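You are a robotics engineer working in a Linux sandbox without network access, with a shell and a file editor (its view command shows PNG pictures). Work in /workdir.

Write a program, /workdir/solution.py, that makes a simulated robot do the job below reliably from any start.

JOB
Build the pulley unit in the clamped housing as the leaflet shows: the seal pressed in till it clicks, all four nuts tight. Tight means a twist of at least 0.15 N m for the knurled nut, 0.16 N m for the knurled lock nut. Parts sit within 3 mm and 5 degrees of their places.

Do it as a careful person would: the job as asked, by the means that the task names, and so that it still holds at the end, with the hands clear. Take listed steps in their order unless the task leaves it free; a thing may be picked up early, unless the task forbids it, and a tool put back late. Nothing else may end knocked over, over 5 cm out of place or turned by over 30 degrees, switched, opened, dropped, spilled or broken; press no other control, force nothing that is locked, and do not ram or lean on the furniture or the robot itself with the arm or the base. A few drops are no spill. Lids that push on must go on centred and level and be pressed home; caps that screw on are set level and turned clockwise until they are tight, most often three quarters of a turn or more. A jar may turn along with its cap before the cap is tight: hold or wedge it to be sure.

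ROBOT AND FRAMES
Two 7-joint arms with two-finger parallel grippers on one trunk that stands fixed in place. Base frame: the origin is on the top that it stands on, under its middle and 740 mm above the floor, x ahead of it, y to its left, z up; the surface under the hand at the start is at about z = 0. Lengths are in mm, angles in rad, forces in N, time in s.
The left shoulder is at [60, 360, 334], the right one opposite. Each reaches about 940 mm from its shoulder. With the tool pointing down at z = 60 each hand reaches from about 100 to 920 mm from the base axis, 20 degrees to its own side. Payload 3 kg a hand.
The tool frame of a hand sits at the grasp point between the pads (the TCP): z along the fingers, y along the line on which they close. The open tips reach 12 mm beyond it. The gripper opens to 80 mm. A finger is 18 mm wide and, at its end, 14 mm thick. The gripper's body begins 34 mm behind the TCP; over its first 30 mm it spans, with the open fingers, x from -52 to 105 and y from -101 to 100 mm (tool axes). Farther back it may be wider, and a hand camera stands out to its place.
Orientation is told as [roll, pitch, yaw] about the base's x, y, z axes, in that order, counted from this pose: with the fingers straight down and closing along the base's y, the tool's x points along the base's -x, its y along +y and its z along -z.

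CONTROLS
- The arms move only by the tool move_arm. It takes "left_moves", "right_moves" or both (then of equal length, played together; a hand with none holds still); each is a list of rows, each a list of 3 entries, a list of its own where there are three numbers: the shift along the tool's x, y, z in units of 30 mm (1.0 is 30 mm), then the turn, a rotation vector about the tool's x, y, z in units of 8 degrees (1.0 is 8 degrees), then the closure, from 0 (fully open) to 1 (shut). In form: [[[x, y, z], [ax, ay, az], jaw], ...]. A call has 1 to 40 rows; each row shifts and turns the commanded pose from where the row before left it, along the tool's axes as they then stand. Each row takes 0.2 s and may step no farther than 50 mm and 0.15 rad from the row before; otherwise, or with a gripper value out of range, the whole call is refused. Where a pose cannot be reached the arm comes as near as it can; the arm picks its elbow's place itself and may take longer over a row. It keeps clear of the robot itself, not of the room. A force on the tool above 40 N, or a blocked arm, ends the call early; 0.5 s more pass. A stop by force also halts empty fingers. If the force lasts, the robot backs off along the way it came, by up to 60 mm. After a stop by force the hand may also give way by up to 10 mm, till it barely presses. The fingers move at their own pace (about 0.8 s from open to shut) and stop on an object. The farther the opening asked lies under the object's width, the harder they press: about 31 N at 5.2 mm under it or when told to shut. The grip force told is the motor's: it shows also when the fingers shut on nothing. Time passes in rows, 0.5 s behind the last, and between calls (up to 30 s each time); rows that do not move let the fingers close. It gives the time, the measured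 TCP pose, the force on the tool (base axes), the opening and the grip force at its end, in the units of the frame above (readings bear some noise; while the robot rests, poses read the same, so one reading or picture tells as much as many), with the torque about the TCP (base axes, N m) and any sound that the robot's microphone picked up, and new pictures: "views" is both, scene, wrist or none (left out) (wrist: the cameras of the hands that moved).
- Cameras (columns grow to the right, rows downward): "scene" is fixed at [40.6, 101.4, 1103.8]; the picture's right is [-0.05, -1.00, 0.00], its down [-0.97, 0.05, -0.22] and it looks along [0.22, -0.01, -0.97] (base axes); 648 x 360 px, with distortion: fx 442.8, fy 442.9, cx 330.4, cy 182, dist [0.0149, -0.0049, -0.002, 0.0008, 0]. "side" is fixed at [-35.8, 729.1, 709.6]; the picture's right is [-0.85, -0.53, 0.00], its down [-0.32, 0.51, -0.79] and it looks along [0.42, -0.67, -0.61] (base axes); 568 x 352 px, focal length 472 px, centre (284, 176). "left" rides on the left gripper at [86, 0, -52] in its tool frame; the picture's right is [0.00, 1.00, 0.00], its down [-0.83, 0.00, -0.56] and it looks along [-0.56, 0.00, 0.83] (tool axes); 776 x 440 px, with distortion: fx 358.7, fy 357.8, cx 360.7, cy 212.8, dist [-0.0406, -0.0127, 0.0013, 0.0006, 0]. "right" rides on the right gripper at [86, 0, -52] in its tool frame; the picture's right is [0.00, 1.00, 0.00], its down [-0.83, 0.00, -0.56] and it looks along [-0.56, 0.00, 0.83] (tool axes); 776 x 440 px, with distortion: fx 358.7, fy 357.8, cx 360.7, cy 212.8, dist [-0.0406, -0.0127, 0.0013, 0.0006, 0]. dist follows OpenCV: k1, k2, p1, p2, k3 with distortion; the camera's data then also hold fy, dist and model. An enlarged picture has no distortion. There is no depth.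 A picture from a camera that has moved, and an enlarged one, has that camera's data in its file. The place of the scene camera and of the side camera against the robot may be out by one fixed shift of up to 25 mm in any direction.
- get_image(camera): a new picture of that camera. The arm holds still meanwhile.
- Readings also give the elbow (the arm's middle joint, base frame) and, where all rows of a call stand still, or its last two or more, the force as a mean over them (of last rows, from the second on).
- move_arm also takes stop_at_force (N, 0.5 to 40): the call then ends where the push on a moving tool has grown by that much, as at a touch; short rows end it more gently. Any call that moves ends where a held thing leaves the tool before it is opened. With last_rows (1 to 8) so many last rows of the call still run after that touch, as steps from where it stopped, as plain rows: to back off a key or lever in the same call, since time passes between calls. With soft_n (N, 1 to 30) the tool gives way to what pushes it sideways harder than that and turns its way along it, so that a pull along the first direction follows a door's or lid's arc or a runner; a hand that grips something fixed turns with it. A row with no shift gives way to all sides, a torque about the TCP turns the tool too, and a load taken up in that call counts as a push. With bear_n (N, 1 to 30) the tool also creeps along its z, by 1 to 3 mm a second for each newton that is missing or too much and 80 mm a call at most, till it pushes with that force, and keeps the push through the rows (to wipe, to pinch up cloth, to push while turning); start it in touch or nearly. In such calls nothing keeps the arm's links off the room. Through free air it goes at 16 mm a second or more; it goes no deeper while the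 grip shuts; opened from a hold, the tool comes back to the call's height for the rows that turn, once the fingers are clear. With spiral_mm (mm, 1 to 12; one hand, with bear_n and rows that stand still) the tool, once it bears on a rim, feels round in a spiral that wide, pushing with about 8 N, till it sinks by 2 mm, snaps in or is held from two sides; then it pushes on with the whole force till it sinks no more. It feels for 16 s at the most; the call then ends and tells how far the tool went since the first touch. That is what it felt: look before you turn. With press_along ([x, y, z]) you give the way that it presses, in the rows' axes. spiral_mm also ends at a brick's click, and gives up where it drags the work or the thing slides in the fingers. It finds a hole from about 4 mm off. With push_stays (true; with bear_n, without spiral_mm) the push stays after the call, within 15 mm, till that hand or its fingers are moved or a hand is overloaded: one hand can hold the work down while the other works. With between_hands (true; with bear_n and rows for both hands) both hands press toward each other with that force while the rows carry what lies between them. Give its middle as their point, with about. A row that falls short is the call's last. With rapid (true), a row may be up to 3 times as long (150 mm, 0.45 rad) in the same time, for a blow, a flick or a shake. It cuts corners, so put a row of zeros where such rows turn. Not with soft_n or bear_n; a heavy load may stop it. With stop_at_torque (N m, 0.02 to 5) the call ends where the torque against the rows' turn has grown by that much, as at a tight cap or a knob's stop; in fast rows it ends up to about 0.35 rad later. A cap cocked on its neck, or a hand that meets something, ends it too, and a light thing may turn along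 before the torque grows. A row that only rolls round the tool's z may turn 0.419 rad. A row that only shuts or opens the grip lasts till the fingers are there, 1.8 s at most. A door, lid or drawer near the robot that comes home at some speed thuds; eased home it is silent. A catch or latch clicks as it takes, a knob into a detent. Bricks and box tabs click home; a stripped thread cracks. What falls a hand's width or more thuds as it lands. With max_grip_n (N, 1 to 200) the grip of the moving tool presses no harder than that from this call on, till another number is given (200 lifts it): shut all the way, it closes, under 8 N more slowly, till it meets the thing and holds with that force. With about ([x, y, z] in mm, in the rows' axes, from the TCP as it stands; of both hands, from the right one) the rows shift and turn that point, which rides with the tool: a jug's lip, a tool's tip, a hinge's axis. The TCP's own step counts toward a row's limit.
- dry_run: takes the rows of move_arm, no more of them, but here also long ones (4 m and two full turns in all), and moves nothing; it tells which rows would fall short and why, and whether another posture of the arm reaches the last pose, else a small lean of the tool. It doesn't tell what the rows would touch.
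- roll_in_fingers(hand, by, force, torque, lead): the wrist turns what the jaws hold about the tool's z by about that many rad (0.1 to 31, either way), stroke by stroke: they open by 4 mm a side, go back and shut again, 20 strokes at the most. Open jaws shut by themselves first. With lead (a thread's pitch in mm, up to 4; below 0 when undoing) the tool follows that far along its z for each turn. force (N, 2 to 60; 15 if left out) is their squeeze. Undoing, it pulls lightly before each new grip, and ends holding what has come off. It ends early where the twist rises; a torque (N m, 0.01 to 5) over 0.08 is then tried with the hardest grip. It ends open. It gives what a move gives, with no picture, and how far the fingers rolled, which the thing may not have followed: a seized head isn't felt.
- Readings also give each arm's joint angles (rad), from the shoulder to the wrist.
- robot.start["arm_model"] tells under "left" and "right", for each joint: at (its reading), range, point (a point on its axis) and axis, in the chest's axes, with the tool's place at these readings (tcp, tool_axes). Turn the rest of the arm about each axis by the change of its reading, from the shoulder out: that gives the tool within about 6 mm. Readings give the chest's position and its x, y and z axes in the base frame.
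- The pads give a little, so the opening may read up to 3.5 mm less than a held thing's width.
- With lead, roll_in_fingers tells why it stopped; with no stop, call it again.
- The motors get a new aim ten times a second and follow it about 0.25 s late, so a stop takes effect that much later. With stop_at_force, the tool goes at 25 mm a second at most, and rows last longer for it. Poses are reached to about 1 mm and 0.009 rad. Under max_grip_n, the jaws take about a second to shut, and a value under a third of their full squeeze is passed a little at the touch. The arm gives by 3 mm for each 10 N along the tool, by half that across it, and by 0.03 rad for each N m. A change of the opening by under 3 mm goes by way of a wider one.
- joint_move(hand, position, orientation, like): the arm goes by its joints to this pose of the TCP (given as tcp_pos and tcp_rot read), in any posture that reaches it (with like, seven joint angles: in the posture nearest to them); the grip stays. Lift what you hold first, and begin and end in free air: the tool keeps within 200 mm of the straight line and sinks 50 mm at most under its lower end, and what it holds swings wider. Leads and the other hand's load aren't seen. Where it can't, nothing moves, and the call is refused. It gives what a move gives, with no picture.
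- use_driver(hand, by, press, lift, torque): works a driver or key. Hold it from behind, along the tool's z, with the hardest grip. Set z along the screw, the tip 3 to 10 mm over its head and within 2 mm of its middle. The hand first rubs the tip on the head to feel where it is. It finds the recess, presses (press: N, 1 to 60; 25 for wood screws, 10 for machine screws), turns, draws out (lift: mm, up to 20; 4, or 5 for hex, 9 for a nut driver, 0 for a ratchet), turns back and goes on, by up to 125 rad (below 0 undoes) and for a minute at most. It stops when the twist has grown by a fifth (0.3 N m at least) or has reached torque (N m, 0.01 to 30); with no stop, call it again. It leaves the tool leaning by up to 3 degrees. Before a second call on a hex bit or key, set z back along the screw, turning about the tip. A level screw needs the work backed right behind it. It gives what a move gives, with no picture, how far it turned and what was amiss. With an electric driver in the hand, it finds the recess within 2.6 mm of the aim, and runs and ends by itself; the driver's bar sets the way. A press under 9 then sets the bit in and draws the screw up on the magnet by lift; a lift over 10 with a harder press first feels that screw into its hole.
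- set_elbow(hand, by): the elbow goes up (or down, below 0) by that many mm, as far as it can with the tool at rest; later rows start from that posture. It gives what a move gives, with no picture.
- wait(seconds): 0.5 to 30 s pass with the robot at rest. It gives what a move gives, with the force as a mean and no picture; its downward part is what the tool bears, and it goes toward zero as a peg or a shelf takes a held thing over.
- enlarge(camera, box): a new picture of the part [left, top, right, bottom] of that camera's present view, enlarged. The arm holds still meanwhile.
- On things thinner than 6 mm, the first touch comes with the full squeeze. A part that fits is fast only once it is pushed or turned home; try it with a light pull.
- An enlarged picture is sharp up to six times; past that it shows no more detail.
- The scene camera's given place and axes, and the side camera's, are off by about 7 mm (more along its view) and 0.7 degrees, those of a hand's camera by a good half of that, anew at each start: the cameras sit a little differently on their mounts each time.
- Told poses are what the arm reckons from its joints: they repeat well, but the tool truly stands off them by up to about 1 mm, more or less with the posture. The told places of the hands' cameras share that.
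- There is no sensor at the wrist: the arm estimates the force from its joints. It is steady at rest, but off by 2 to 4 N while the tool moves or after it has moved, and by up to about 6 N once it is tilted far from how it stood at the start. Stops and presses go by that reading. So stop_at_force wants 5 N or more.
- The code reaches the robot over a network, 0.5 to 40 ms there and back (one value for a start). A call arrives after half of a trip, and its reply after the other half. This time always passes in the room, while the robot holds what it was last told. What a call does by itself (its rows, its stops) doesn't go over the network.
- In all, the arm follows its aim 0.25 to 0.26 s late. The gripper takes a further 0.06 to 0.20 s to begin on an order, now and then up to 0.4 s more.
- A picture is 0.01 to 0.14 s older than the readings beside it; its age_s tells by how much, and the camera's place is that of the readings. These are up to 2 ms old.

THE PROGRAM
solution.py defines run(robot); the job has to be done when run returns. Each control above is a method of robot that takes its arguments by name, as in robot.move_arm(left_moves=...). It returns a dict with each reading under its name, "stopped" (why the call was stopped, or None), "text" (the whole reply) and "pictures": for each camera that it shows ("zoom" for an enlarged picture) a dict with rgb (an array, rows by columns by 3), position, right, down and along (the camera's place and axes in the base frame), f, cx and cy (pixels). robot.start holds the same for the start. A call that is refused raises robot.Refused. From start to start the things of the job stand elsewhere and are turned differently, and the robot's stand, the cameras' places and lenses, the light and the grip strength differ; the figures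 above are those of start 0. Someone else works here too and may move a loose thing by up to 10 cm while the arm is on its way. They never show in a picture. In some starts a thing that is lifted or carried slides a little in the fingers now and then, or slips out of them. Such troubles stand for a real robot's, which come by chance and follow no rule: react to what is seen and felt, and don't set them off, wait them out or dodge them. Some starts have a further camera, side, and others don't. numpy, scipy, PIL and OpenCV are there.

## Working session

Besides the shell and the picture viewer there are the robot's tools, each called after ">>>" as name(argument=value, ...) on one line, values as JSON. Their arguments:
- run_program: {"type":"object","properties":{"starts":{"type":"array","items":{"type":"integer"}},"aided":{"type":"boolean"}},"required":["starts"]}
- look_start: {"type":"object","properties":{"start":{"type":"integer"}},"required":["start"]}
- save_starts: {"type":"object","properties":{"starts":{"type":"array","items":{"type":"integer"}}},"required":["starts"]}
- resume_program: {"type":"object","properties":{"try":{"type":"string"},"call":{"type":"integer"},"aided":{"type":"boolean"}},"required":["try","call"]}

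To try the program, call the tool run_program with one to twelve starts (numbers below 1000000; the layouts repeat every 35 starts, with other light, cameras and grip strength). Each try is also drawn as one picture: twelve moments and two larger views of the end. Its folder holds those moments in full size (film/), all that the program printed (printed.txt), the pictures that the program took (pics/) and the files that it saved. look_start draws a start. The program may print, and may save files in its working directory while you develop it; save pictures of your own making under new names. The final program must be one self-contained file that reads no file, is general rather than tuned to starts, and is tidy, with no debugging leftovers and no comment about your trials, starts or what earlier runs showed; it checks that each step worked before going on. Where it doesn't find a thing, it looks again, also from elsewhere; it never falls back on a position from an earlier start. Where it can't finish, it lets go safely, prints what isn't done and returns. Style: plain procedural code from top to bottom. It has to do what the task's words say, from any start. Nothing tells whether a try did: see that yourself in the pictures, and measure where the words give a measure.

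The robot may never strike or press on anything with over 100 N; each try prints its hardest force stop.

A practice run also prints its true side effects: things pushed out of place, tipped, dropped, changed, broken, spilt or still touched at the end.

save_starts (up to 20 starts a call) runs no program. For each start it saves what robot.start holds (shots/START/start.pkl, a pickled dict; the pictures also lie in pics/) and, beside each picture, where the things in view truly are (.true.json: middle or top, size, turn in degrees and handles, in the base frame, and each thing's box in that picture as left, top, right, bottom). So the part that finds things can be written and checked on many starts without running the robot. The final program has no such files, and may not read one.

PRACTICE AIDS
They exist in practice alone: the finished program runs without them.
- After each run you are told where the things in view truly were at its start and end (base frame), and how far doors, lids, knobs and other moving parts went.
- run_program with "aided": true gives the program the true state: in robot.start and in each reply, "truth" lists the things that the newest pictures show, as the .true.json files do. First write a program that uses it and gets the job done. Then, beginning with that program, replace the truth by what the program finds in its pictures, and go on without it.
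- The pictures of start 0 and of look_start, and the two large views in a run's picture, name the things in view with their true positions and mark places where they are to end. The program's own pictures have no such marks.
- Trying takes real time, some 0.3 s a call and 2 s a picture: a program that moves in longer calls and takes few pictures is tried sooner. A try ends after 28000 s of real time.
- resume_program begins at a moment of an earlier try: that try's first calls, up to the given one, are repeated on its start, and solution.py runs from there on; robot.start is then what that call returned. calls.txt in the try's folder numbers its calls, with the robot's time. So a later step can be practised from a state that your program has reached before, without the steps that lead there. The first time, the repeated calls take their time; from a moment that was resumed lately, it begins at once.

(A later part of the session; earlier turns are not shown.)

```bash
cd /workdir; cat dev/src/30_vision.py dev/src/40_survey.py
```

```text
# ---------------------------------------------------------------- seeing

def camera_axes(raw):
    return np.array([raw['right'], raw['down'], raw['along']], float).T


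def project(pic, points, fix=None):
    """Pixel places of points; fix is the shift (mm) and turn (0.01 rad) of the camera on its mount."""
    fix = rig['fix'][pic['hand']] if fix is None else fix
    q = ((points - pic['at']) @ pic['axes'] - fix[:3]) @ Rotation.from_rotvec(fix[3:] / 100).as_matrix().T
    return q[..., :2] / np.maximum(q[..., 2:], 1) * pic['f'] + pic['centre'] - .5


def enlarged(hand, box):
    raw = act('enlarge', camera=hand, box=[int(round(v)) for v in box])['pictures']['zoom']
    return {'hand': hand, 'at': np.array(raw['position'], float), 'axes': camera_axes(raw), 'f': raw['f'],
            'centre': np.array([raw['cx'], raw['cy']]), 'rgb': raw['rgb'],
            'soft': cv2.GaussianBlur(np.sqrt(raw['rgb'].astype(np.float32) + 4) * 16, (0, 0), .8)}


def shoot(hand, points, margin=8):
    """A picture from the hand's camera, enlarged on some points."""
    mount, (at, R) = rig['mount'][hand], pose(hand)
    uv = project({**mount, 'at': at + R @ mount['at'], 'axes': R @ mount['axes']}, points)
    size, low, high = mount['size'], uv.min(0) - margin, uv.max(0) + margin
    half = size / 2 * np.clip(((high - low) / size).max(), 1 / 6, 1)
    middle = np.clip((low + high) / 2, half, size - half)
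    return enlarged(hand, np.r_[middle - half, middle + half])


def shoot_all(hand):
    """The hand camera's whole view, as four enlarged pictures that overlap."""
    size = np.tile(rig['mount'][hand]['size'], 2)
    return [enlarged(hand, size * [x, y, x + .53, y + .53]) for y in (0, .47) for x in (0, .47)]


def edge_field(pic, corner, size, step, signed):
    """The edges of a level plane seen from above, as complex numbers: toward the light, or twice their direction."""
    cells = np.float32([[0, 0, 0], [0, size[1], 0], [size[0], 0, 0], [*size, 0]])
    warp = cv2.getPerspectiveTransform(np.float32(project(pic, corner + cells * step)), cells[:, [1, 0]].copy())
    image = cv2.warpPerspective(pic['soft'], warp, (int(size[1]), int(size[0])), borderValue=(np.nan,) * 3)
    image = cv2.GaussianBlur(image, (5, 5), .8) / 8
    slopes = [cv2.Sobel(layer, -1, 0, 1) + 1j * cv2.Sobel(layer, -1, 1, 0) for layer in cv2.split(image)]
    edges = sum(slope / 3 if signed else slope * slope for slope in slopes)
    shown = np.isfinite(edges)
    edges = np.where(shown, edges, 0)
    return edges / (abs(edges) + 4), shown


def match(pics, model, centre, reach, step, yaws=(0,), signed=False):
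    """How well a model's edges are seen, for each yaw and each place of a grid round centre; and the grid's corner."""
    n, k = (np.ones(2) * reach / step).astype(int), int(np.linalg.norm(model[:, :2], axis=1).max() / step) + 2
    scores, corner = np.zeros((len(yaws), *(2 * n + 1)), np.float32), centre - np.r_[n, 0] * step
    for z in np.unique(model[:, 2]):
        fields, shown = zip(*(edge_field(pic, corner + [-k * step, -k * step, z], 2 * (n + k) + 1, step, signed)
                              for pic in pics))
        field = sum(fields) / np.maximum(np.float32(sum(shown)), 1)
        for score, yaw in zip(scores, yaws):
            edges, kernel = placed(model[model[:, 2] == z], 0, turn(yaw)), np.zeros((2 * k + 1, 2 * k + 1), complex)
            normals = unit(edges[:, 3:5]) @ [1j, -1]
            np.add.at(kernel, tuple((edges[:, :2] / step + k).round().astype(int).T), normals ** (1 if signed else 2))
            for half in (np.real, np.imag):
                score += cv2.matchTemplate(np.float32(half(field)), np.float32(half(kernel)), cv2.TM_CCORR)
    return scores / len(model), corner


def search(pics, model, centre, reach, step, yaws=(0,), signed=False):
    """The best match: its score, place and yaw."""
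    scores, corner = match(pics, model, centre, reach, step, yaws, signed)
    turned, i, j = np.unravel_index(scores.argmax(), scores.shape)
    return float(scores.max()), corner + np.array([i, j, 0]) * step, yaws[turned]


def colour_likeness(pics, kind, at):
    """How well the colour on top of a thing at a place suits its kind, from 0 to 1."""
    radius, *expected = LOOKS[kind]
    likeness = [0]
    for pic in pics:
        u, v = project(pic, circle(radius, SIZE[kind][1])[:, :3] + at).round().astype(int).T
        if min(u.min(), v.min()) >= 0 and u.max() < pic['rgb'].shape[1] and v.max() < pic['rgb'].shape[0]:
            r, g, b = np.median(pic['rgb'][v, u], 0) + 1.
            likeness.append(np.exp(-.5 * (((np.log([r / g, b / g, g / 100]) - expected) / [.25, .3, 1]) ** 2).sum()))
    return max(likeness)


def edge_offsets(pic, uv, normals, reach):
    """How far along its normal each point finds an edge, and with what weight."""
    along, steps = normals[:, ::-1] * [-1, 1], np.arange(-reach - 1, reach + 1.01, .5)
    profile = 0
    for aside in (-2, 0, 2):
        q = (uv[:, None] + normals[:, None] * steps[:, None] + aside * along[:, None]).astype(np.float32)
        profile += cv2.remap(pic['soft'], q[..., 0], q[..., 1], cv2.INTER_LINEAR, borderMode=cv2.BORDER_REPLICATE) / 3
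    slope, steps = np.linalg.norm(profile[:, 2:] - profile[:, :-2], axis=2), steps[2:-2]
    before, peak, after = slope[:, :-2], slope[:, 1:-1], slope[:, 2:]
    worth = (peak >= after) * (peak > before) * np.minimum(peak, 15) * np.exp(-.5 * (steps / (.6 * reach)) ** 2)
    best = np.arange(len(uv)), worth.argmax(1)
    before, peak, after = before[best], peak[best], after[best]
    offsets = steps[best[1]] + .25 * (before - after) / np.minimum(before - 2 * peak + after, -1e-6)
    shown = ((uv > 3) & (uv < np.array(pic['soft'].shape[1::-1]) - 4)).all(1)
    return np.clip(offsets, -reach, reach), (worth[best] > 0) * (peak > 3) * shown * np.minimum(peak / 10, 1)


def fit(pics, shape, start, spread, reaches=(6, 4, 3, 2, 2)):
    """Refines the numbers x until the model shape(x) lies on the pictures' edges; gives x and the share that does."""
    start, spread = np.array(start, float), np.array(spread, float)
    x = start.copy()

    def pixels(x, ahead=0.):
        model, fix = shape(x)
        return np.stack([project(pic, model[:, :3] + ahead * model[:, 3:], fix) for pic in pics])

    for reach in reaches:
        uv = pixels(x)
        normals = unit(pixels(x, .1) - uv + 1e-9)[..., ::-1] * [1, -1]
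        offsets, weights = np.hstack([edge_offsets(pic, *edge, reach) for pic, *edge in zip(pics, uv, normals)])
        slopes = np.stack([((pixels(x + 1e-3 * e) - uv) * normals).sum(-1).ravel() * 1e3 for e in np.eye(len(x))], 1)
        change = np.zeros(len(x))
        for _ in range(8):
            w = weights / (1 + ((slopes @ change - offsets) / (reach / 4)) ** 2) ** 2
            change = np.linalg.solve(slopes.T @ (slopes * w[:, None]) + np.diag(spread ** -2),
                                     slopes.T @ (w * offsets) - (x - start) / spread ** 2)
        x += change
    return x, float(np.mean((weights > 0) & (abs(slopes @ change - offsets) < 1.2)))


# ---------------------------------------------------------------- finding things

def wake(robot):
    rig.update(robot=robot, read=dict(robot.start), width={}, mount={}, fix={}, load={}, axis={})
    world.update(parts=[], left=dict(COUNT), surveys=0, spoilt=[])
    for hand in HANDS:
        raw = robot.start['pictures'].get(hand) or act('get_image', camera=hand)['pictures'][hand]
        at, R = pose(hand)
        rig['mount'][hand] = {'hand': hand, 'at': R.T @ (raw['position'] - at), 'axes': R.T @ camera_axes(raw),
                              'f': raw['f'], 'centre': np.array([raw['cx'], raw['cy']]),
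                              'size': np.array(raw['rgb'].shape[1::-1])}
        rig['width'][hand], rig['fix'][hand], rig['load'][hand] = 80, np.zeros(6), None


def overview():
    """Views of the whole table from high above, from somewhat other places each time."""
    views, shift = [], (0, -60, 40)[world['surveys'] % 3]
    world['surveys'] += 1
    for hand in HANDS:
        rig['width'][hand] = 80
        move(hand, raised(hand, stance(hand), 340), np.array([530, 380 * SIDE[hand], 400, 0, .5]))
    for hand in HANDS:
        for x, y in ((530, 130), (345, 130), (345, 380), (530, 380)):
            move(hand, np.array([x + abs(shift) / 3, (y + shift) * SIDE[hand], 400, 0, .6]), rest=2)
            views.append(shoot_all(hand))
    return views


def find_fixtures(views):
    """Finds the housing and the leaflet; tells whether both are seen."""
    pics = sum(views, [])
    housing, world['housing'], _ = search(pics, HOUSING, np.array([330., 0, 0]), (150, 300), 2.5)
    leaflet, *world['leaflet'] = search(pics, LEAFLET, np.array([530., 0, 0]), (160, 320), 4,
                                        np.radians(range(-20, 21)), signed=True)
    log('fixtures', housing, world['housing'], leaflet, *world['leaflet'])
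    return min(housing, leaflet) > .2


def calibrate(hand):
    """Looks at the housing from all round, and so learns how the camera sits and where this arm finds the axis."""
    park(other(hand))
    axis, pics = world['housing'], []
    ahead = bearing_from(hand, axis)
    for yaw, pitch, out, z in ((0, .6, 60, 260), (-1.2, 0, 0, 185), (.4, 0, 0, 185), (1.9, 0, 0, 185), (3.2, 0, 0, 185)):
        travel(hand, np.r_[axis + turn(ahead) @ [out, 0, z], ahead - SIDE[hand] * yaw, pitch])
        pics.append(shoot(hand, HOUSING[:, :3] + axis))
    axis = np.mean([search([pic], HOUSING, axis, 20, 1)[1] for pic in pics], 0)
    x, share = fit(pics, lambda x: (placed(HOUSING, x[6:9], turn(x[9] / 100)), x[:6]), np.r_[np.zeros(6), axis, 0],
                   [3, 3, 3, .5, .5, .5, 3, 3, .5, 1], (24, 20, 16, 12, 8, 6, 4, 3, 2, 2))
    rig['fix'][hand], rig['axis'][hand], world['housing'] = x[:6], x[6:9] * FLAT, x[6:9] * FLAT
    log('cal', hand, x, share)
    return share > .4


def sightings(views, kind):
    """Places on the table where at least two views seem to show a part of this kind, each with its merit."""
    model, pics, found = MODEL[kind][MODEL[kind][:, 2] > 12 * (kind == 'cover')], sum(views, []), []
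    scores, corners = zip(*(match(view, model, np.array([360., -50, 0]), (330, 640), 1.5) for view in views))
    scores = np.sort([cv2.dilate(score[0], np.ones((2, 2))) for score in scores], 0)[-2:].mean(0)
    for i, j in np.argwhere((scores == cv2.dilate(scores, np.ones((11, 11)))) & (scores > .28)):
        at = corners[0] + np.array([i - .5, j - .5, 0]) * 1.5
        if gap(at, []) > 8:
            found.append({'kind': kind, 'at': at, 'yaw': 0, 'merit': scores[i, j] * colour_likeness(pics, kind, at)})
    return found


def find_parts(views):
    """Notes the parts that lie on the table; where sightings overlap, the better and the larger one wins."""
    parts = world['parts'] = []
    found = [part for kind in SIZE if world['left'][kind] for part in sightings(views, kind) if part['merit'] > .3]
    for part in sorted(found, key=lambda part: -part['merit'] - SIZE[part['kind']][0] / 300):
        kind = part['kind']
        if ([known['kind'] for known in parts].count(kind) < world['left'][kind]
                and gap(part['at'], parts) > SIZE[kind][0] / 2 - 6):
            if kind == 'cover':
                part['yaw'] = search(sum(views, []), MODEL[kind], part['at'], 3, 1, np.radians(range(-60, 60, 3)))[2]
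            parts.append(part)
            log('part', kind, part['at'], part['yaw'], part['merit'])


def survey():
    for _ in range(3):
        views = overview()
        if find_fixtures(views) and all(calibrate(hand) for hand in HANDS) and find_fixtures(views):
            world['housing'] = np.mean(list(rig['axis'].values()), 0)
            keep(views)
            return find_parts(views)
    raise Trouble('the housing and the leaflet cannot be made out')


def locate(hand, part):
    """Finds a part's exact place from close above; tells whether it is still there."""
    model, spins = MODEL[part['kind']], np.radians(range(-60, 60, 2)) if part['kind'] == 'cover' else (0,)
    pic = shoot(hand, model[:, :3] + part['at'], 30)
    score, at, yaw = search([pic], model, part['at'], 10, .4, spins)
    x, share = fit([pic], lambda x: (placed(model, x[:3], turn(x[3] / 100)), None), np.r_[at, 100 * yaw],
                   [1, 1, .5, 2 if len(spins) > 1 else .001])
    log('locate', part['kind'], score, x, share, x[:3] - part['at'])
    draw(pic, placed(model, x[:3], turn(x[3] / 100)), '#loc.jpg')
    dump('loc', pic, hand=hand, part=part)
    part.update(at=x[:3] * FLAT, yaw=x[3] / 100)
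    return score > .4
```

```bash
cd /workdir; cat dev/src/50_grasp.py dev/src/60_build.py; cat dev/dbg.py dev/mk.sh
```

```text
# ---------------------------------------------------------------- picking up and holding

def opening(kind):
    return min(SIZE[kind][0] + 16, 80)


def approach(grip):
    """The stances on the way to a grip: one to look from, and one just above it."""
    return [backed(lifted(grip, 22), 68), lifted(grip, 22), grip]


def grips(hand, part):
    """The stances in which a hand can grip a part, each with its cost."""
    ahead = bearing_from(hand, part['at'])
    yaw, pitch = (a.ravel() for a in np.meshgrid(ahead + np.arange(*YAW_RANGE[hand], .1), np.arange(-4, 11) * .075))
    z = SIZE[part['kind']][2] + 12 * (np.cos(pitch) - 1) + 9 * np.sin(abs(pitch))
    stances = np.c_[part['at'] + z[:, None] * UP, yaw, pitch]
    stances = stances[arm_shape(hand, np.array([approach(s) for s in stances]))[1].all(1)]
    found = []
    for s in stances:
        room = clearance(hand, between(approach(s), 12, 1), opening(part['kind']), part).min()
        reach = np.linalg.norm(s[:2] - SHOULDER[hand][:2])
        if room > -1:
            found.append((40 * abs(s[4]) + 2 * abs(s[3] - ahead) + max(reach - 400, 0) / 25
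                          - np.interp(room, [-1, 4, 20], [-25, 0, 8]), hand, part, s))
    return found


def spoilt(hand, grip):
    """Whether a grip is much like one that has proved to be no good."""
    return any(hand == who and abs(grip - bad) @ [.02, .02, 0, 1, 4] < .45 for who, bad in world['spoilt'])


def plan_grasp(kind):
    """The easiest grip on any part of a kind that the arm can reach, with room to spare, and carry on from."""
    options = [option for part in world['parts'] if part['kind'] == kind for hand in HANDS
               for option in grips(hand, part)]
    for cost, hand, part, grip in sorted(options, key=lambda option: option[0]):
        if not spoilt(hand, grip):
            park(other(hand))
            look, above, low = (moved_out(s, -5) for s in approach(grip))
            over = np.r_[world['housing'] + 200 * UP, bearing_from(hand, world['housing']), grip[4]]
            if reachable(hand, [*route(hand, stance(hand), look), above, low, above, *route(hand, above, over)]):
                log('grasp', kind, hand, grip, cost, clearance(hand, grip[None], opening(kind), part), len(world['spoilt']))
                return hand, part, grip
            world['spoilt'].append((hand, grip))
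    return None


def holds(hand):
    """Whether the fingers are still shut on the part."""
    load = rig['load'][hand]
    return bool(load) and abs(rig['read'][hand + '_width'] - SIZE[load['kind']][0] + 1.5) < 3.5


def let_go(hand, width):
    set_jaws(hand, width)
    rig['load'][hand] = None


def pick(hand, part, grip):
    """Grips a part and lifts it off the table; tells whether it is held."""
    kind, rig['width'][hand] = part['kind'], 80
    if not travel(hand, approach(grip)[0]) or not locate(hand, part):
        return False
    grip[:2], rig['width'][hand] = part['at'][:2], opening(kind)
    if (move(hand, backed(approach(grip)[1], 25))['stopped']
            or move(hand, approach(grip)[1], pace=5, stop_at_force=10)['stopped']
            or move(hand, grip, pace=5, stop_at_force=10)['stopped']):
        world['spoilt'].append((hand, grip))
    else:
        set_jaws(hand, 0)
        at, R = pose(hand)
        rig['load'][hand] = {'kind': kind, 'at': R.T @ (part['at'] - at), 'axes': R.T @ turn(part['yaw']), 'grip': grip}
        if holds(hand):
            world['parts'] = [known for known in world['parts'] if known is not part]
            move(hand, approach(grip)[1], pace=10)
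            return True
        let_go(hand, opening(kind))
    move(hand, *approach(grip)[1::-1], pace=20)
    return False


def fetch(kind):
    """Picks up a part of a kind, looking over the table again where that fails; gives the hand that holds it."""
    for _ in range(5):
        plan = plan_grasp(kind)
        if plan and pick(*plan):
            return plan[0]
        find_parts(overview())
    raise Trouble(f'the {kind} cannot be found or picked up')


def put_back(hand):
    """Sets the held part down where it was picked up, if it is still in the fingers."""
    load = rig['load'][hand]
    if holds(hand):
        travel(hand, lifted(load['grip'], 30))
        move(hand, load['grip'], pace=4, stop_at_force=8)
        let_go(hand, opening(load['kind']))
        move(hand, *approach(load['grip'])[1::-1], pace=20)
    rig['load'][hand] = None


def inspect_load(hand):
    """Measures how the part sits between the fingers; tells whether it is seen there."""
    load, (at, R) = rig['load'][hand], pose(hand)
    model = MODEL[load['kind']]
    pic = shoot(hand, placed(model, at + R @ load['at'], R @ load['axes'])[:, :3], 35)
    dump('hand', pic, hand=hand)
    pivot = min(SIZE[load['kind']][1:]) * UP

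    def seat(x):
        """The part's place and axes in the tool's frame after a shift, a lean and a spin."""
        axes = turn(0, x[3] / 100) @ load['axes'] @ turn(x[4] / 100)
        return load['at'] + (load['axes'] - axes) @ pivot + x[:3], axes

    guesses, tilt = [], np.arctan2(load['axes'][0, 2], -load['axes'][2, 2])
    for lean in np.arange(min(tilt, 0) - .2, max(tilt, 0) + .21, .02 if load['kind'] == 'shaft' else .05) * 100:
        origin, axes = seat([0, 0, 0, lean, 0])
        seen = {**pic, 'at': (R.T @ (pic['at'] - at) - origin) @ axes, 'axes': axes.T @ R.T @ pic['axes']}
        for z in np.arange(-6, 3.1, 1.5):
            score, shift, _ = search([seen], model, z * UP, 6, .3)
            guesses.append((score - .015 * np.linalg.norm(shift), [*axes @ shift, lean, 0]))
    score, guess = max(guesses)
    x, share = fit([pic], lambda x: (placed(placed(model, *seat(x)), at, R), None), guess,
                   [1, 1, 1, 3, 2 if load['kind'] == 'cover' else .001], (10, 8, 6, 4, 3, 2, 2))
    log('in hand', load['kind'], score, x, share, 'y', seat(x)[0][1])
    draw(pic, placed(placed(model, *seat(x)), at, R), '#hand.jpg')
    if score > .35:
        load['at'], load['axes'] = seat(x)
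    return score > .35 or load['kind'] == 'shaft'


def holding_stance(hand, place, yaw):
    """The stance near a yaw in which the held part stands upright on a place, a cover's holes toward the studs."""
    load = rig['load'][hand]
    s = np.array([0, 0, 0, yaw, np.arctan2(load['axes'][0, 2], -load['axes'][2, 2])])
    if load['kind'] == 'cover':
        ear = tool_axes(s) @ load['axes'][:, 0]
        s[3] -= nearest(np.arctan2(ear[1], ear[0]), 0, 2 * np.pi / 3)
    s[:3] = place - tool_axes(s) @ load['at']
    return s


# ---------------------------------------------------------------- building

def carry(hand, place, height, depth):
    """Brings the held part to a height over a place, turned so that it can go down; tells whether it is there."""
    ahead = bearing_from(hand, place)
    ends = np.array([holding_stance(hand, place + depth * UP, ahead + yaw) for yaw in np.arange(*YAW_RANGE[hand], .2)])
    costs = abs(ends[:, 3] - ahead) - np.minimum(clearance(hand, ends), 10).round()
    for end in ends[costs.argsort()[:10]]:
        if reachable(hand, route(hand, stance(hand), lifted(end, height - depth)) + [end]):
            log('carry', end, clearance(hand, end[None]))
            return travel(hand, lifted(end, height - depth)) and holds(hand) and inspect_load(hand)
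    return False


def lower(hand, place, heights):
    """Lowers the held part's underside along an upright line, feeling round where it catches."""
    for z in heights:
        goal = holding_stance(hand, place + z * UP, stance(hand)[3])
        if move(hand, goal, pace=5, twist=.03, stop_at_force=10)['stopped'] and holds(hand):
            if stance(hand)[2] > goal[2] + 2.5:
                play(hand, [row(hand)] * 2, bear_n=8, spiral_mm=4, press_along=downward(hand))
    return holds(hand)


def withdraw(hand):
    move(hand, raised(hand, stance(hand), 195), pace=25)


def deliver(kind, spot, height, depth, heights):
    """Fetches a part and lowers it over a spot of the housing; gives the hand, which still holds it."""
    for _ in range(4):
        hand = fetch(kind)
        place = rig['axis'][hand] + spot
        if holds(hand) and carry(hand, place, height, depth) and lower(hand, place, heights(hand)):
            return hand
        log('lost or askew', kind)
        put_back(hand)
        find_parts(overview())
    raise Trouble(f'the {kind} cannot be brought to its place')


def height_seen(hand, kind, spot, heights):
    """Looks down on a spot of the housing: at which of the heights does a part's underside seem to be, and how surely?"""
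    place, yaw = rig['axis'][hand] + spot, stance(hand)[3]
    rig['width'][hand] = 80
    move(hand, raised(hand, np.r_[place + turn(yaw) @ [30, 0, 200], yaw, 0], 0), rest=2)
    model = MODEL[kind][MODEL[kind][:, 2] > SIZE[kind][1] - 30]
    pic = shoot(hand, np.vstack([model[:, :3] + place + z * UP for z in (heights[0], heights[-1])]))
    dump('seat', pic, hand=hand, kind=kind, spot=spot, heights=heights)
    scores = [search([pic], model, place + z * UP, 1.5, .25)[0] for z in heights]
    z = heights[np.argmax(scores)]
    log('height', kind, z, max(scores))
    draw(pic, placed(model, search([pic], model, place + z * UP, 1.5, .25)[1]), '#seat.jpg')
    return z, max(scores)


def seat_shaft():
    hand = deliver('shaft', 0, 130, 60, lambda hand: (130, 32))
    axis, yaw = rig['axis'][hand], stance(hand)[3]
    move(hand, holding_stance(hand, axis + 9 * UP, yaw), pace=1.5, stop_at_force=7)
    at, R = pose(hand)
    foot = axis + (at + R @ rig['load'][hand]['at']) * UP
    move(hand, *[holding_stance(hand, foot, yaw - SIDE[hand] * by) for by in np.arange(1, 18) / 10], twist=.051,
         bear_n=6, press_along=downward(hand))
    let_go(hand, 45)
    withdraw(hand)
    height_seen(hand, 'shaft', 0, np.arange(4, 30))
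    world['left']['shaft'] -= 1


def thread_on(kind, seat):
    hand = deliver(kind, 0, 175, 140, lambda hand: (175, 163, max(126.5 - stance(hand)[2] + 175, seat + 1)))
    let_go(hand, opening(kind))
    withdraw(hand)
    height_seen(hand, kind, 0, np.arange(seat - 6, 150))
    world['left'][kind] -= 1
    return hand


def strokes(hand, kind, start, count, squeeze=3, way=1):
    """Turns a nut by strokes of the wrist, with a grip that slips before it can harm the thread."""
    width, sweep = SIZE[kind][0], 1.5 * way
    rig['width'][hand] = width + 7
    rows = rows_through(hand, [start], 10, .13)
    for _ in range(count):
        rows += [row(hand, width=width - squeeze), row(hand)] + [row(hand, sweep / 4)] * 4 + [row(hand)]
        rows += [row(hand, width=width + 7)] + [row(hand, -sweep / 4)] * 4 + [row(hand)]
    return play(hand, rows)


def tighten(hand, kind, spot, middle, tops):
    """Screws a nut down in strokes about a middle yaw, till the wrist feels it tight."""
    starts = [np.r_[rig['axis'][hand] + spot + z * UP, middle + .75, 0] for z in tops]
    rig['width'][hand] = SIZE[kind][0] + 7
    travel(hand, raised(hand, starts[0], 195))
    move(hand, lifted(starts[0], 20), pace=20)
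    move(hand, starts[0], pace=5, stop_at_force=10)
    for start in starts:
        strokes(hand, kind, start, 3)
    for _ in range(6):
        if 'torque asked for' in act('roll_in_fingers', hand=hand, by=1, force=30, torque=.25, lead=1)['text']:
            break
        strokes(hand, kind, starts[-1], 3)
    rig['width'][hand] = SIZE[kind][0] + 7
    withdraw(hand)


def fit_nut(angle, stud):
    hand = deliver('nut', stud, 175, 101.5, lambda hand: (175, 116, 101.5))
    place = rig['axis'][hand] + stud
    let_go(hand, 27)
    withdraw(hand)
    height_seen(hand, 'nut', stud, np.arange(88, 116, .5))
    world['left']['nut'] -= 1
    hand = next(h for h in (hand, *HANDS) if wrist_yaws(h, place, [angle], .8))
    park(other(hand))
    tighten(hand, 'nut', stud, wrist_yaws(hand, place, [angle], .8)[0], np.linspace(115, 111.5, 9))
    height_seen(hand, 'nut', stud, np.arange(88, 116, .5))


def press_seal(hand):
    axis = rig['axis'][hand]
    s = np.array([0, 0, 0, bearing_from(hand, axis), .78])
    s[:3] = axis - tool_axes(s) @ [-9, 0, 12]
    rig['width'][hand] = 33
    travel(hand, lifted(s, 190))
    move(hand, lifted(s, 150), pace=15)
    move(hand, lifted(s, 120), pace=5, stop_at_force=10)
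    move(hand, lifted(s, 103), pace=1.5, stop_at_force=20)
    withdraw(hand)
    height_seen(hand, 'seal', 0, np.arange(94, 115, .5))


def run(robot):
    wake(robot)
    try:
        survey()
        seat_shaft()
        for kind, seat in (('bearing', 36.5), ('spacer', 51.5), ('bearing', 67.5), ('cover', 83)):
            thread_on(kind, seat)
        for angle, stud in zip(STUD_ANGLES, STUDS):
            fit_nut(angle, stud)
        press_seal(thread_on('seal', 102))
        thread_on('sleeve', 82.5)
        thread_on('pulley', 118.5)
        hand = thread_on('lock nut', 147)
        tighten(hand, 'lock nut', 0, bearing_from(hand, rig['axis'][hand]), np.linspace(160, 154, 8))
        height_seen(hand, 'lock nut', 0, np.arange(130, 160, .5))
        experiment(hand)
    except Trouble as trouble:
        print('Not done:', trouble)
    for hand in HANDS:
        put_back(hand)
        park(hand)




import pickle,builtins
_log=open('log.txt','w')
def log(*a):
    print(*[np.round(v,2).tolist() if isinstance(v,(np.ndarray,float,np.floating)) else v for v in a],file=_log,flush=True)
_act=act
_n=[0]
def act(control,**k):
    r=_act(control,**k);_n[0]+=1
    if control not in('enlarge','get_image'):
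        h=k.get('hand') or ('left' if 'left_moves' in k else 'right');d=rig['read']
        extra=[l for l in r.get('text','').split('\n') if not l.startswith(('left_','right_','chest','t:','stops so','left joints','right joints'))]
        log(f"    #{_n[0]} {d['t']:.0f} {control[:4]} {h[0]} {stance(h).round(2).tolist()} F{d[h+'_ft_force']} w{d[h+'_width']}/{d[h+'_grasp_force']}",*extra)
    else: log(f'    #{_n[0]} pic')
    return r
def draw(pic,E,name,fix=None,k=1):
    im=cv2.resize(pic['rgb'][:,:,::-1],None,fx=k,fy=k,interpolation=cv2.INTER_CUBIC)
    for u,v in project(pic,E[:,:3],fix):
        if abs(u)+abs(v)<1e4: cv2.circle(im,(int(((u+.5)*k-.5)*16),int(((v+.5)*k-.5)*16)),14,(0,255,0),-1,cv2.LINE_AA,4)
    if name: cv2.imwrite(name.replace('#',f'{_n[0]:04d}_'),im)
    return im
def slim(pics): return [{k:(cv2.imencode('.png',v)[1] if k=='rgb' else v) for k,v in p.items() if k!='soft'} for p in pics]
def keep(views): pickle.dump(dict(pics=slim(sum(views,[])),fix=rig['fix'],axis=rig['axis'],world=world,mount=rig['mount']),open('survey.pkl','wb'))
def dump(tag,pic,**k): pickle.dump(dict(pic=slim([pic])[0],rig={a:rig[a] for a in('fix','axis','mount','load')},read={a:b for a,b in rig['read'].items() if a!='pictures'},**k),open(f'{_n[0]:04d}_{tag}.pkl','wb'))
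#!/bin/bash
cat /workdir/dev/src/*.py /workdir/dev/dbg.py - > /workdir/solution.py
```

```bash
cd /workdir; ls runs | tail -30; cat dev/mock.py; cat dev/mock_stubs.py; cat dev/off.py; cat dev/truth.py; cat tmp/l.py; cat dev/show.sh dev/seg.sh dev/odd.py
```

```text
020_start40
020_start41
020_start42
020_start44
020_start45
020_start47
020_start49
020_start52
020_start57
021_start38
021_start43
021_start46
022_start35
023_start36
023_start43
023_start46
024_start103
024_start104
024_start71
024_start73
024_start77
024_start81
024_start83
024_start88
024_start89
024_start90
024_start92
024_start94
025_start12
026_start90
# kinematic stand-in for the robot: finds crashes and checks the planner. usage: mock.py layouts...
exec(open('/workdir/dev/off.py').read())
import truth as TT
draw=dump=experiment=lambda *a,**k:None;keep=lambda v:0
class Mock:
    class Refused(Exception): pass
    def __init__(s):
        s.start=pickle.load(open('/workdir/shots/0/start.pkl','rb'));s.t=0;s.calls=0;s.minroom=(99,)
        s.P={h:np.array(s.start[h+'_tcp_pos']) for h in HANDS};s.R={h:DOWN.copy() for h in HANDS};s.w={h:80 for h in HANDS};s.yaw={h:0 for h in HANDS}
    def read(s,**k):
        d=dict(stopped=None,text='heard: snap; the twist at the wrist rose to the torque asked for',t=s.t,**k);s.calls+=1
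        for h in HANDS:
            d[h+'_tcp_pos']=s.P[h].tolist();d[h+'_tcp_rot']=Rotation.from_matrix(s.R[h]@DOWN).as_euler('xyz').tolist();d[h+'_width']=s.w[h]
            d[h+'_joint angles']=[0]*6+[SIDE[h]*(s.yaw[h]-bearing_from(h,s.P[h]))];d[h+'_ft_force']=[0,0,0];d[h+'_grasp_force']=0
        return d
    def move_arm(s,**k):
        for h in HANDS:
            rows=k.get(h+'_moves',[]);assert len(rows)<=40
            for a,b,c in rows:
                b=np.radians(8)*np.array(b);assert np.linalg.norm(a)*30<=50 and 0<=c<=1,(a,c)
                assert np.linalg.norm(b)<=.15 or (np.linalg.norm(a)==0 and not b[:2].any() and abs(b[2])<=.419),b
                s.P[h]=s.P[h]+s.R[h]@a*30;s.R[h]=s.R[h]@Rotation.from_rotvec(b).as_matrix();s.t+=.2
                e=Rotation.from_matrix(s.R[h]@DOWN).as_euler('xyz');s.yaw[h]=nearest(e[2],s.yaw[h]);s.w[h]=80*(1-c) if c<1 else SIZE[s.kind][0]-1
                rel=SIDE[h]*(s.yaw[h]-bearing_from(h,s.P[h]))
                if not -3.65<rel<2.08: s.minroom=(-99,'wrist',h,s.P[h].round(),round(rel,2))
                if 'housing' in world and np.linalg.norm((s.P[h]-world['housing'])[:2])>75 and s.P[h][2]<300:
                    near=min(world['parts'],key=lambda p:np.linalg.norm((p['at']-s.P[h])[:2]),default=None)
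                    r=clearance(h,np.r_[s.P[h],s.yaw[h],e[1]][None],s.w[h],near if near and near['kind']==s.kind else None)[0]
                    if r<s.minroom[0]: s.minroom=(round(float(r),1),s.kind,h,s.P[h].round().tolist())
        return s.read()
    def dry_run(s,**k): return dict(text='')
    def roll_in_fingers(s,**k): return s.read()
    def wait(s,**k): return s.read()
    def enlarge(s,camera,box):
        m=rig['mount'][camera];A=s.R[camera]@m['axes'];k=776/(box[2]-box[0]);assert 0<=box[0]<box[2]<=776 and 0<=box[1]<box[3]<=440,box
        return s.read(pictures={'zoom':dict(rgb=np.random.randint(90,110,(440,776,3),np.uint8),position=s.P[camera]+s.R[camera]@m['at'],right=A[:,0],down=A[:,1],along=A[:,2],f=m['f']*k,cx=(m['centre'][0]-box[0])*k,cy=(m['centre'][1]-box[1])*k)})
HY={}
def layout(n):
    T=TT.truth(n);L=[t for t in T if t['kind']=='leaflet'][0];y0=np.radians(L['yaw']+90);world['leaflet']=[L['c']*FLAT+turn(y0)@[-96,0,0],y0]
    ho=[t for t in T if t['kind']=='holder'];H=pickle.load(open('/workdir/tmp/housings.pkl','rb'))[n]
    world['housing']=np.r_[H,0.];rig['axis']={h:world['housing'] for h in HANDS};world['parts']=[]
    for t in T:
        k=t['kind'].replace('lock','lock nut')
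        if k in SIZE:
            p=dict(kind=k,at=t['c']*FLAT,yaw=np.radians(t['yaw']),lying=k=='shaft' and t['c'][2]<50)
            if k=='cover': p['at']=p['at']+turn(p['yaw'])@COVER_OFF;p['yaw']+=COVER_YAW
            world['parts'].append(p)
COVER_OFF=np.array([0,-12.,0]);COVER_YAW=np.pi/2
exec(open('/workdir/dev/mock_stubs.py').read())
for n in map(int,sys.argv[1:]):
    robot=Mock();robot.kind='shaft';notes=[];t0=time.time()
    def log(*a):
        if a[0]=='grasp' and (abs(a[3][4])>.01 or a[5][0]<6): notes.append(f'{a[1][:3]} p{a[3][4]:.2f} r{a[5][0]:.0f}')
    survey=lambda:layout(n)
    run(robot);print(n,f'{robot.t:.0f}s',robot.calls,robot.minroom,*notes,f'cpu{time.time()-t0:.0f}',flush=True)
import os
FULL=os.environ.get('FULL')
_locate,_inspect,_height,_fetch=locate,inspect_load,height_seen,fetch
def locate(hand,part):
    if FULL: _locate(hand,dict(part))
    return True
def inspect_load(hand):
    if FULL: _inspect(hand)
    return True
def height_seen(hand,kind,spot,heights):
    global search
    S=search
    if not FULL: search=lambda pics,m,c,*a,**k:(.5,c,0)
    _height(hand,kind,spot,heights);search=S
    return heights[0],.8
def fetch(kind):
    rig['robot'].kind=kind;return _fetch(kind)
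def find_parts(v): pass
import glob,pickle,sys,time
sys.path.insert(0,'/workdir/dev')
for f in sorted(glob.glob('/workdir/dev/src/*.py')): exec(compile(open(f).read(),f,'exec'))
from truth import truth
def log(*a): print(*[np.round(v,2).tolist() if isinstance(v,(np.ndarray,float,np.floating)) else v for v in a])
def fat(pics):
    for p in pics:
        p['rgb']=cv2.imdecode(p['rgb'],1); p['soft']=cv2.GaussianBlur(np.sqrt(p['rgb'].astype(np.float32)+4)*16,(0,0),.8)
    return pics
def load(run):
    d=pickle.load(open(f'{run}/survey.pkl','rb'))
    rig.update(fix=d['fix'],axis=d['axis'],mount=d['mount'],load={h:None for h in HANDS},width={h:80 for h in HANDS}); world.clear(); world.update(d['world'])
    T=[t for t in truth(int(run.split('start')[-1])) if t['kind']!='leaflet']
    for t in T: t['kind']=t['kind'].replace('lock','lock nut')
    return fat(d['pics']),T
def draw(pic,E,name=None,fix=None,k=1):
    im=cv2.resize(pic['rgb'][:,:,::-1],None,fx=k,fy=k,interpolation=cv2.INTER_CUBIC)
    for u,v in project(pic,E[:,:3],fix):
        if abs(u)+abs(v)<1e4: cv2.circle(im,(int(((u+.5)*k-.5)*16),int(((v+.5)*k-.5)*16)),14,(0,255,0),-1,cv2.LINE_AA,4)
    if name: cv2.imwrite(name,im)
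    return im
import json,glob,numpy as np
KIND={'shaft':'shaft','ball bearing':'bearing','brass spacer':'spacer','blue cover':'cover','black sleeve':'sleeve','belt pulley':'pulley','knurled nut':'nut','shaft seal':'seal','knurled lock nut':'lock','leaflet':'leaflet','shaft holder':'holder'}
def truth(s):
    out={}
    for f in glob.glob(f'/workdir/shots/{s%35}/pics/*.true.json'):
        for t in json.load(open(f))['things']:
            out[(t['name'],tuple(t['centre']))]=t
    return [dict(kind=KIND.get(t['name'],t['name']),c=np.array(t['centre']),yaw=t['yaw'],tilt=t.get('tilt'),size=t['size']) for t in out.values()]
exec(open('/workdir/dev/off.py').read())
def outline(*sections):
    """A round part on its side as seen from above, from its sections: start, end, radius."""
    return np.vstack([line(a, b, int(np.linalg.norm(np.subtract(a, b)) / 4) + 1) for s,e,r in sections for a,b in
        (([s,r,14],[e,r,14]),([s,-r,14],[e,-r,14]),([e,-r*.7,14],[e,r*.7,14]))])
LY=outline((-62,-49,16),(-49,50,12.5),(52,73,6.7))
for run in ['runs/020_start47','runs/024_start71','runs/024_start90']:
    pics,T=load(run); world['left']=dict(COUNT); print({k:v for k,v in world.items() if k!='parts'}.keys()); views=[pics[i:i+4] for i in range(0,len(pics),4)]
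    if 'leaflet' not in world: find_fixtures(views)
    t0=time.time();yaws=np.radians(range(0,360,4));top=None
    for view in views:
        sc,corner=match(view,LY,np.array([360.,-50,0]),(330,640),2.,yaws)
        sc=np.array([cv2.dilate(s,np.ones((2,2))) for s in sc])
        top=(sc,sc*0) if top is None else (np.maximum(top[0],sc),np.maximum(top[1],np.minimum(top[0],sc)))
    S=(top[0]+top[1])/2;B=S.max(0);A=S.argmax(0)
    c=[(B[i,j],corner+np.array([i-.5,j-.5,0])*2,np.degrees(yaws[A[i,j]])) for i,j in np.argwhere(B==cv2.dilate(B,np.ones((21,21))))]
    c=[x for x in sorted(c,key=lambda x:-x[0])[:200] if gap(x[1],[])>8]
    print(run,time.time()-t0,[t['c'] for t in T if t['kind']=='shaft'])
    for x in c[:5]: log(*x)
#!/bin/bash
# show.sh run-dir : log without the routine moves
grep -vE '^    #[0-9]+ pic$|^part |^cal |^fixtures' $1/log.txt | grep -vE '^    #.*/[0-9.]+$' | sed -E 's/, /,/g' | cut -c1-${2:-170}; cat $1/printed.txt
#!/bin/bash
# seg.sh run from to [width] : log between two call numbers, without pictures and the survey's moves
awk -v a=$2 -v b=$3 '{ if (match($0,/^    #[0-9]+/)) n=substr($0,6,RLENGTH-5)+0; if(n>=a&&n<=b) print }' runs/$1/log.txt | grep -vE '^    #[0-9]+ pic$|, 0\.[56]\] F.*w(80|79)' | sed -E 's/, /,/g; s/^ +//; s/ move / /; s/stopped in row ([0-9]+) \((left|right) hand\)/STOP\1/; s/; the commanded pose.*//; s/the force on the tool changed by as much as was asked/force/; s/([0-9])\.0\b/\1/g; s/the (left|right) tool went since the first touch/went/' | cut -c1-${4:-150}
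import sys,re
# odd.py run... : the unusual lines of logs, each with a little context
for run in sys.argv[1:]:
    L=[l.rstrip() for l in open(run+'/log.txt') if not re.match(r'    #\d+ pic$',l)]
    print('==',run)
    first=True;out=[]
    for i,l in enumerate(L):
        if l.startswith('EXPERIMENT'): break
        bad=l.startswith('lost') or 'out of reach' in l or 'blocked' in l or 'left the' in l or 'leaves' in l or 'thud' in l or 'pop' in l or 'crack' in l or 'exceed' in l
        if l.startswith('locate') and float(re.search(r' (-?\d\.\d+) \[',l).group(1))<.45: bad=True
        if l.startswith('in hand'):
            sc=float(re.search(r' (-?\d\.\d+) \[',l).group(1)); x=eval(re.search(r'\[.*?\]',l).group(0))
            if sc<.45 or max(map(abs,x[:3]))>3.2 or abs(x[3])>4: bad=True
        if 'stopped' in l and 'roll' not in l and 'as much as was asked' not in l: bad=True
        if bad: out.append(i)
    for i in out: print(re.sub(r'(\d)\.0\b',r'\1',L[i].strip().replace(', ',','))[:230])
```

View /workdir/start0/pics/000_scene.png

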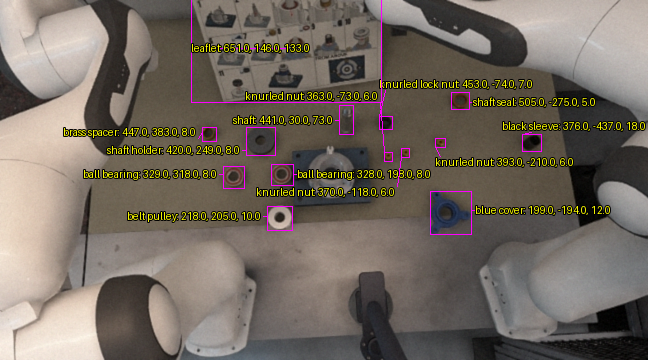

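```bash
cd /workdir; tail -30 solution.py; grep -n "roll\|pop\|snap" runs/024_start71/log.txt | cut -c1-330 | head -30; echo; grep -n "roll\|pop\|snap" runs/026_start90/log.txt | cut -c1-300 | head -14
```

```text
            P=np.r_[P[:2],0.];ahead=bearing_from(hand,P);near=(P[1]>0)==(hand=='left')
            for pitch in((.6,.75,.87) if near else(-.3,0,.4,.8)):
                out=''
                for yaw in np.arange(-3.5,3.51,.5):
                    if not YAW_RANGE[hand][0]<=yaw<=YAW_RANGE[hand][1]: out+=' ';continue
                    if near and abs(yaw)>1.6: out+=' ';continue
                    g=np.r_[P+17*UP,ahead+yaw,pitch];look,above,low=approach(g)
                    over=np.r_[world['housing']+200*UP,bearing_from(hand,world['housing']),pitch]
                    way=[*route(hand,stance(hand),look),above,low]
                    ok=reachable(hand,way);ok2=ok and reachable(hand,way+[above,*route(hand,above,over)])
                    e=arm_shape(hand,np.array(approach(g)))[1].all()
                    out+=('#' if e else '+') if ok2 else 'i' if ok else ('e' if e else '.')
                log('EXP',P[:2],hand,pitch,out)
    h='left';t=tru('shaft');log('EXP',t)
    a=np.radians(t['yaw']+90);d=turn(a)@[1,0,0];c=np.array(t['centre'])*FLAT;F=c-73*d
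    y=wrist_yaws(h,c,[a,a+np.pi])[0];g=np.r_[F+116*d+15*UP,y,0]
    rig['width'][h]=50;travel(h,lifted(g,60));move(h,g,pace=5,stop_at_force=10);set_jaws(h,0)
    for b0,b1 in((0,.5),(.5,1),(1,1.57)):
        move(h,*[np.r_[F+116*np.cos(b)*d+(116*np.sin(b)+15*np.cos(b)+2)*UP,y,0] for b in np.linspace(b0,b1,6)[1:]]);log('EXP',b1,tru('shaft',None,('left',)))
    move(h,lifted(stance(h),20),pace=10);log('EXP up',tru('shaft',None,('left',)))
    for n in(20,15,12,9,7):
        play(h,[row(h)]*6,max_grip_n=n);log('EXP',n,tru('shaft',None,('left',)))
    play(h,[row(h)]*3,max_grip_n=200)
    if rig['read'][h+'_width']>20:
        travel(h,np.r_[170,120,200,y,0]);move(h,np.r_[170,120,135,y,.5],pace=5,stop_at_force=10)
        move(h,np.r_[170,120,128,y,.5],pace=5,stop_at_force=10);set_jaws(h,70);withdraw(h)
    park(h);h='right'
    part=[p for p in world['parts'] if p['kind']=='sleeve'][0];g=np.r_[part['at']+36*UP,0,0]
    rig['width'][h]=50;travel(h,lifted(g,60));move(h,g,pace=8);set_jaws(h,0);move(h,lifted(g,60));move(h,g+[-30,-60,10,.6,.9]);set_jaws(h,60);withdraw(h)
    snap('lying.pkl');log('EXP',tru('shaft',None,('scene',)),tru('black sleeve',None,('scene',)))
223:    #176 392 roll r [364.8, -126.0, 111.5, 0.56, 0.0] F[0.2, 0.2, 0.1] w28.9/0.1 fingers rolled: 0.035 strokes: 2 stopped: the twist at the wrist rose to the torque asked for
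261:    #208 537 roll r [289.3, -83.0, 111.5, 1.95, 0.0] F[-0.1, 0.0, 0.2] w29.8/0.2 fingers rolled: 0.75 strokes: 2 stopped: the twist at the wrist rose to the torque asked for
300:    #241 690 roll l [289.8, -169.1, 111.8, -1.83, 0.0] F[-0.6, 1.0, 0.7] w30.8/0.0 fingers rolled: 0.367 strokes: 2 stopped: the twist at the wrist rose to the torque asked for
330:    #265 734 move r [316.3, -125.1, 124.8, 0.74, 0.78] F[-1.2, 0.9, 5.0] w32.7/0.1 heard: snap stopped in row 12 (right hand): the force on the tool changed by as much as was asked; the commanded pose now lies on the row's line, as far along as the tool got
467:    #381 962 roll r [313.8, -126.9, 154.1, 0.49, -0.0] F[0.5, 1.9, -2.0] w48.1/0.1 fingers rolled: 0.995 strokes: 1
470:    #384 987 roll r [314.0, -127.3, 153.8, 1.22, 0.0] F[0.4, 0.1, -2.5] w47.5/0.1 fingers rolled: 0.035 strokes: 2 stopped: the twist at the wrist rose to the torque asked for
475:EXPERIMENT [': snap\nstopp']
478:    #390 996 move r [313.9, -127.6, 154.0, 1.17, 0.01] F[-3.2, 0.0, 1.6] w30.6/32.0 heard: pop stopped in row 6 (right hand): the force on the tool passed its limit at 40 N (the readings are from after the stop); the commanded pose is now the measured one
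515:    #424 1163 move r [316.6, -124.9, 125.1, 0.74, 0.78] F[0.1, 2.1, 2.6] w35.3/0.0 heard: snap stopped in row 13 (right hand): the force on the tool changed by as much as was asked; the commanded pose now lies on the row's line, as far along as the tool got

153:    #120 621 roll r [366.5, -24.4, 111.5, 0.65, 0.0] F[-1.2, 0.5, -0.3] w29.2/0.0 fingers rolled: 0.035 strokes: 2 stopped: the twist at the wrist rose to the torque asked for
154:EXP roll 0.17 -164.0
156:    #122 635 roll r [365.4, -25.0, 111.6, 0.64, 0.0] F[-1.7, 0.7, 0.0] w29.2/0.1 fingers rolled: 0.035 strokes: 2 stopped: the twist at the wrist rose to the torque asked for
157:EXP roll 0.17 -164.0
159:    #124 648 roll r [365.2, -25.4, 111.3, 0.65, 0.0] F[-2.0, 1.5, 0.2] w29.2/0.2 fingers rolled: 0.035 strokes: 2 stopped: the twist at the wrist rose to the torque asked for
160:EXP roll 0.19 -164.0
162:    #126 662 roll r [366.1, -24.9, 111.3, 0.66, -0.0] F[-0.3, -0.7, 0.4] w29.2/0.1 fingers rolled: 0.035 strokes: 2 stopped: the twist at the wrist rose to the torque asked for
163:EXP roll 0.19 -164.0
```

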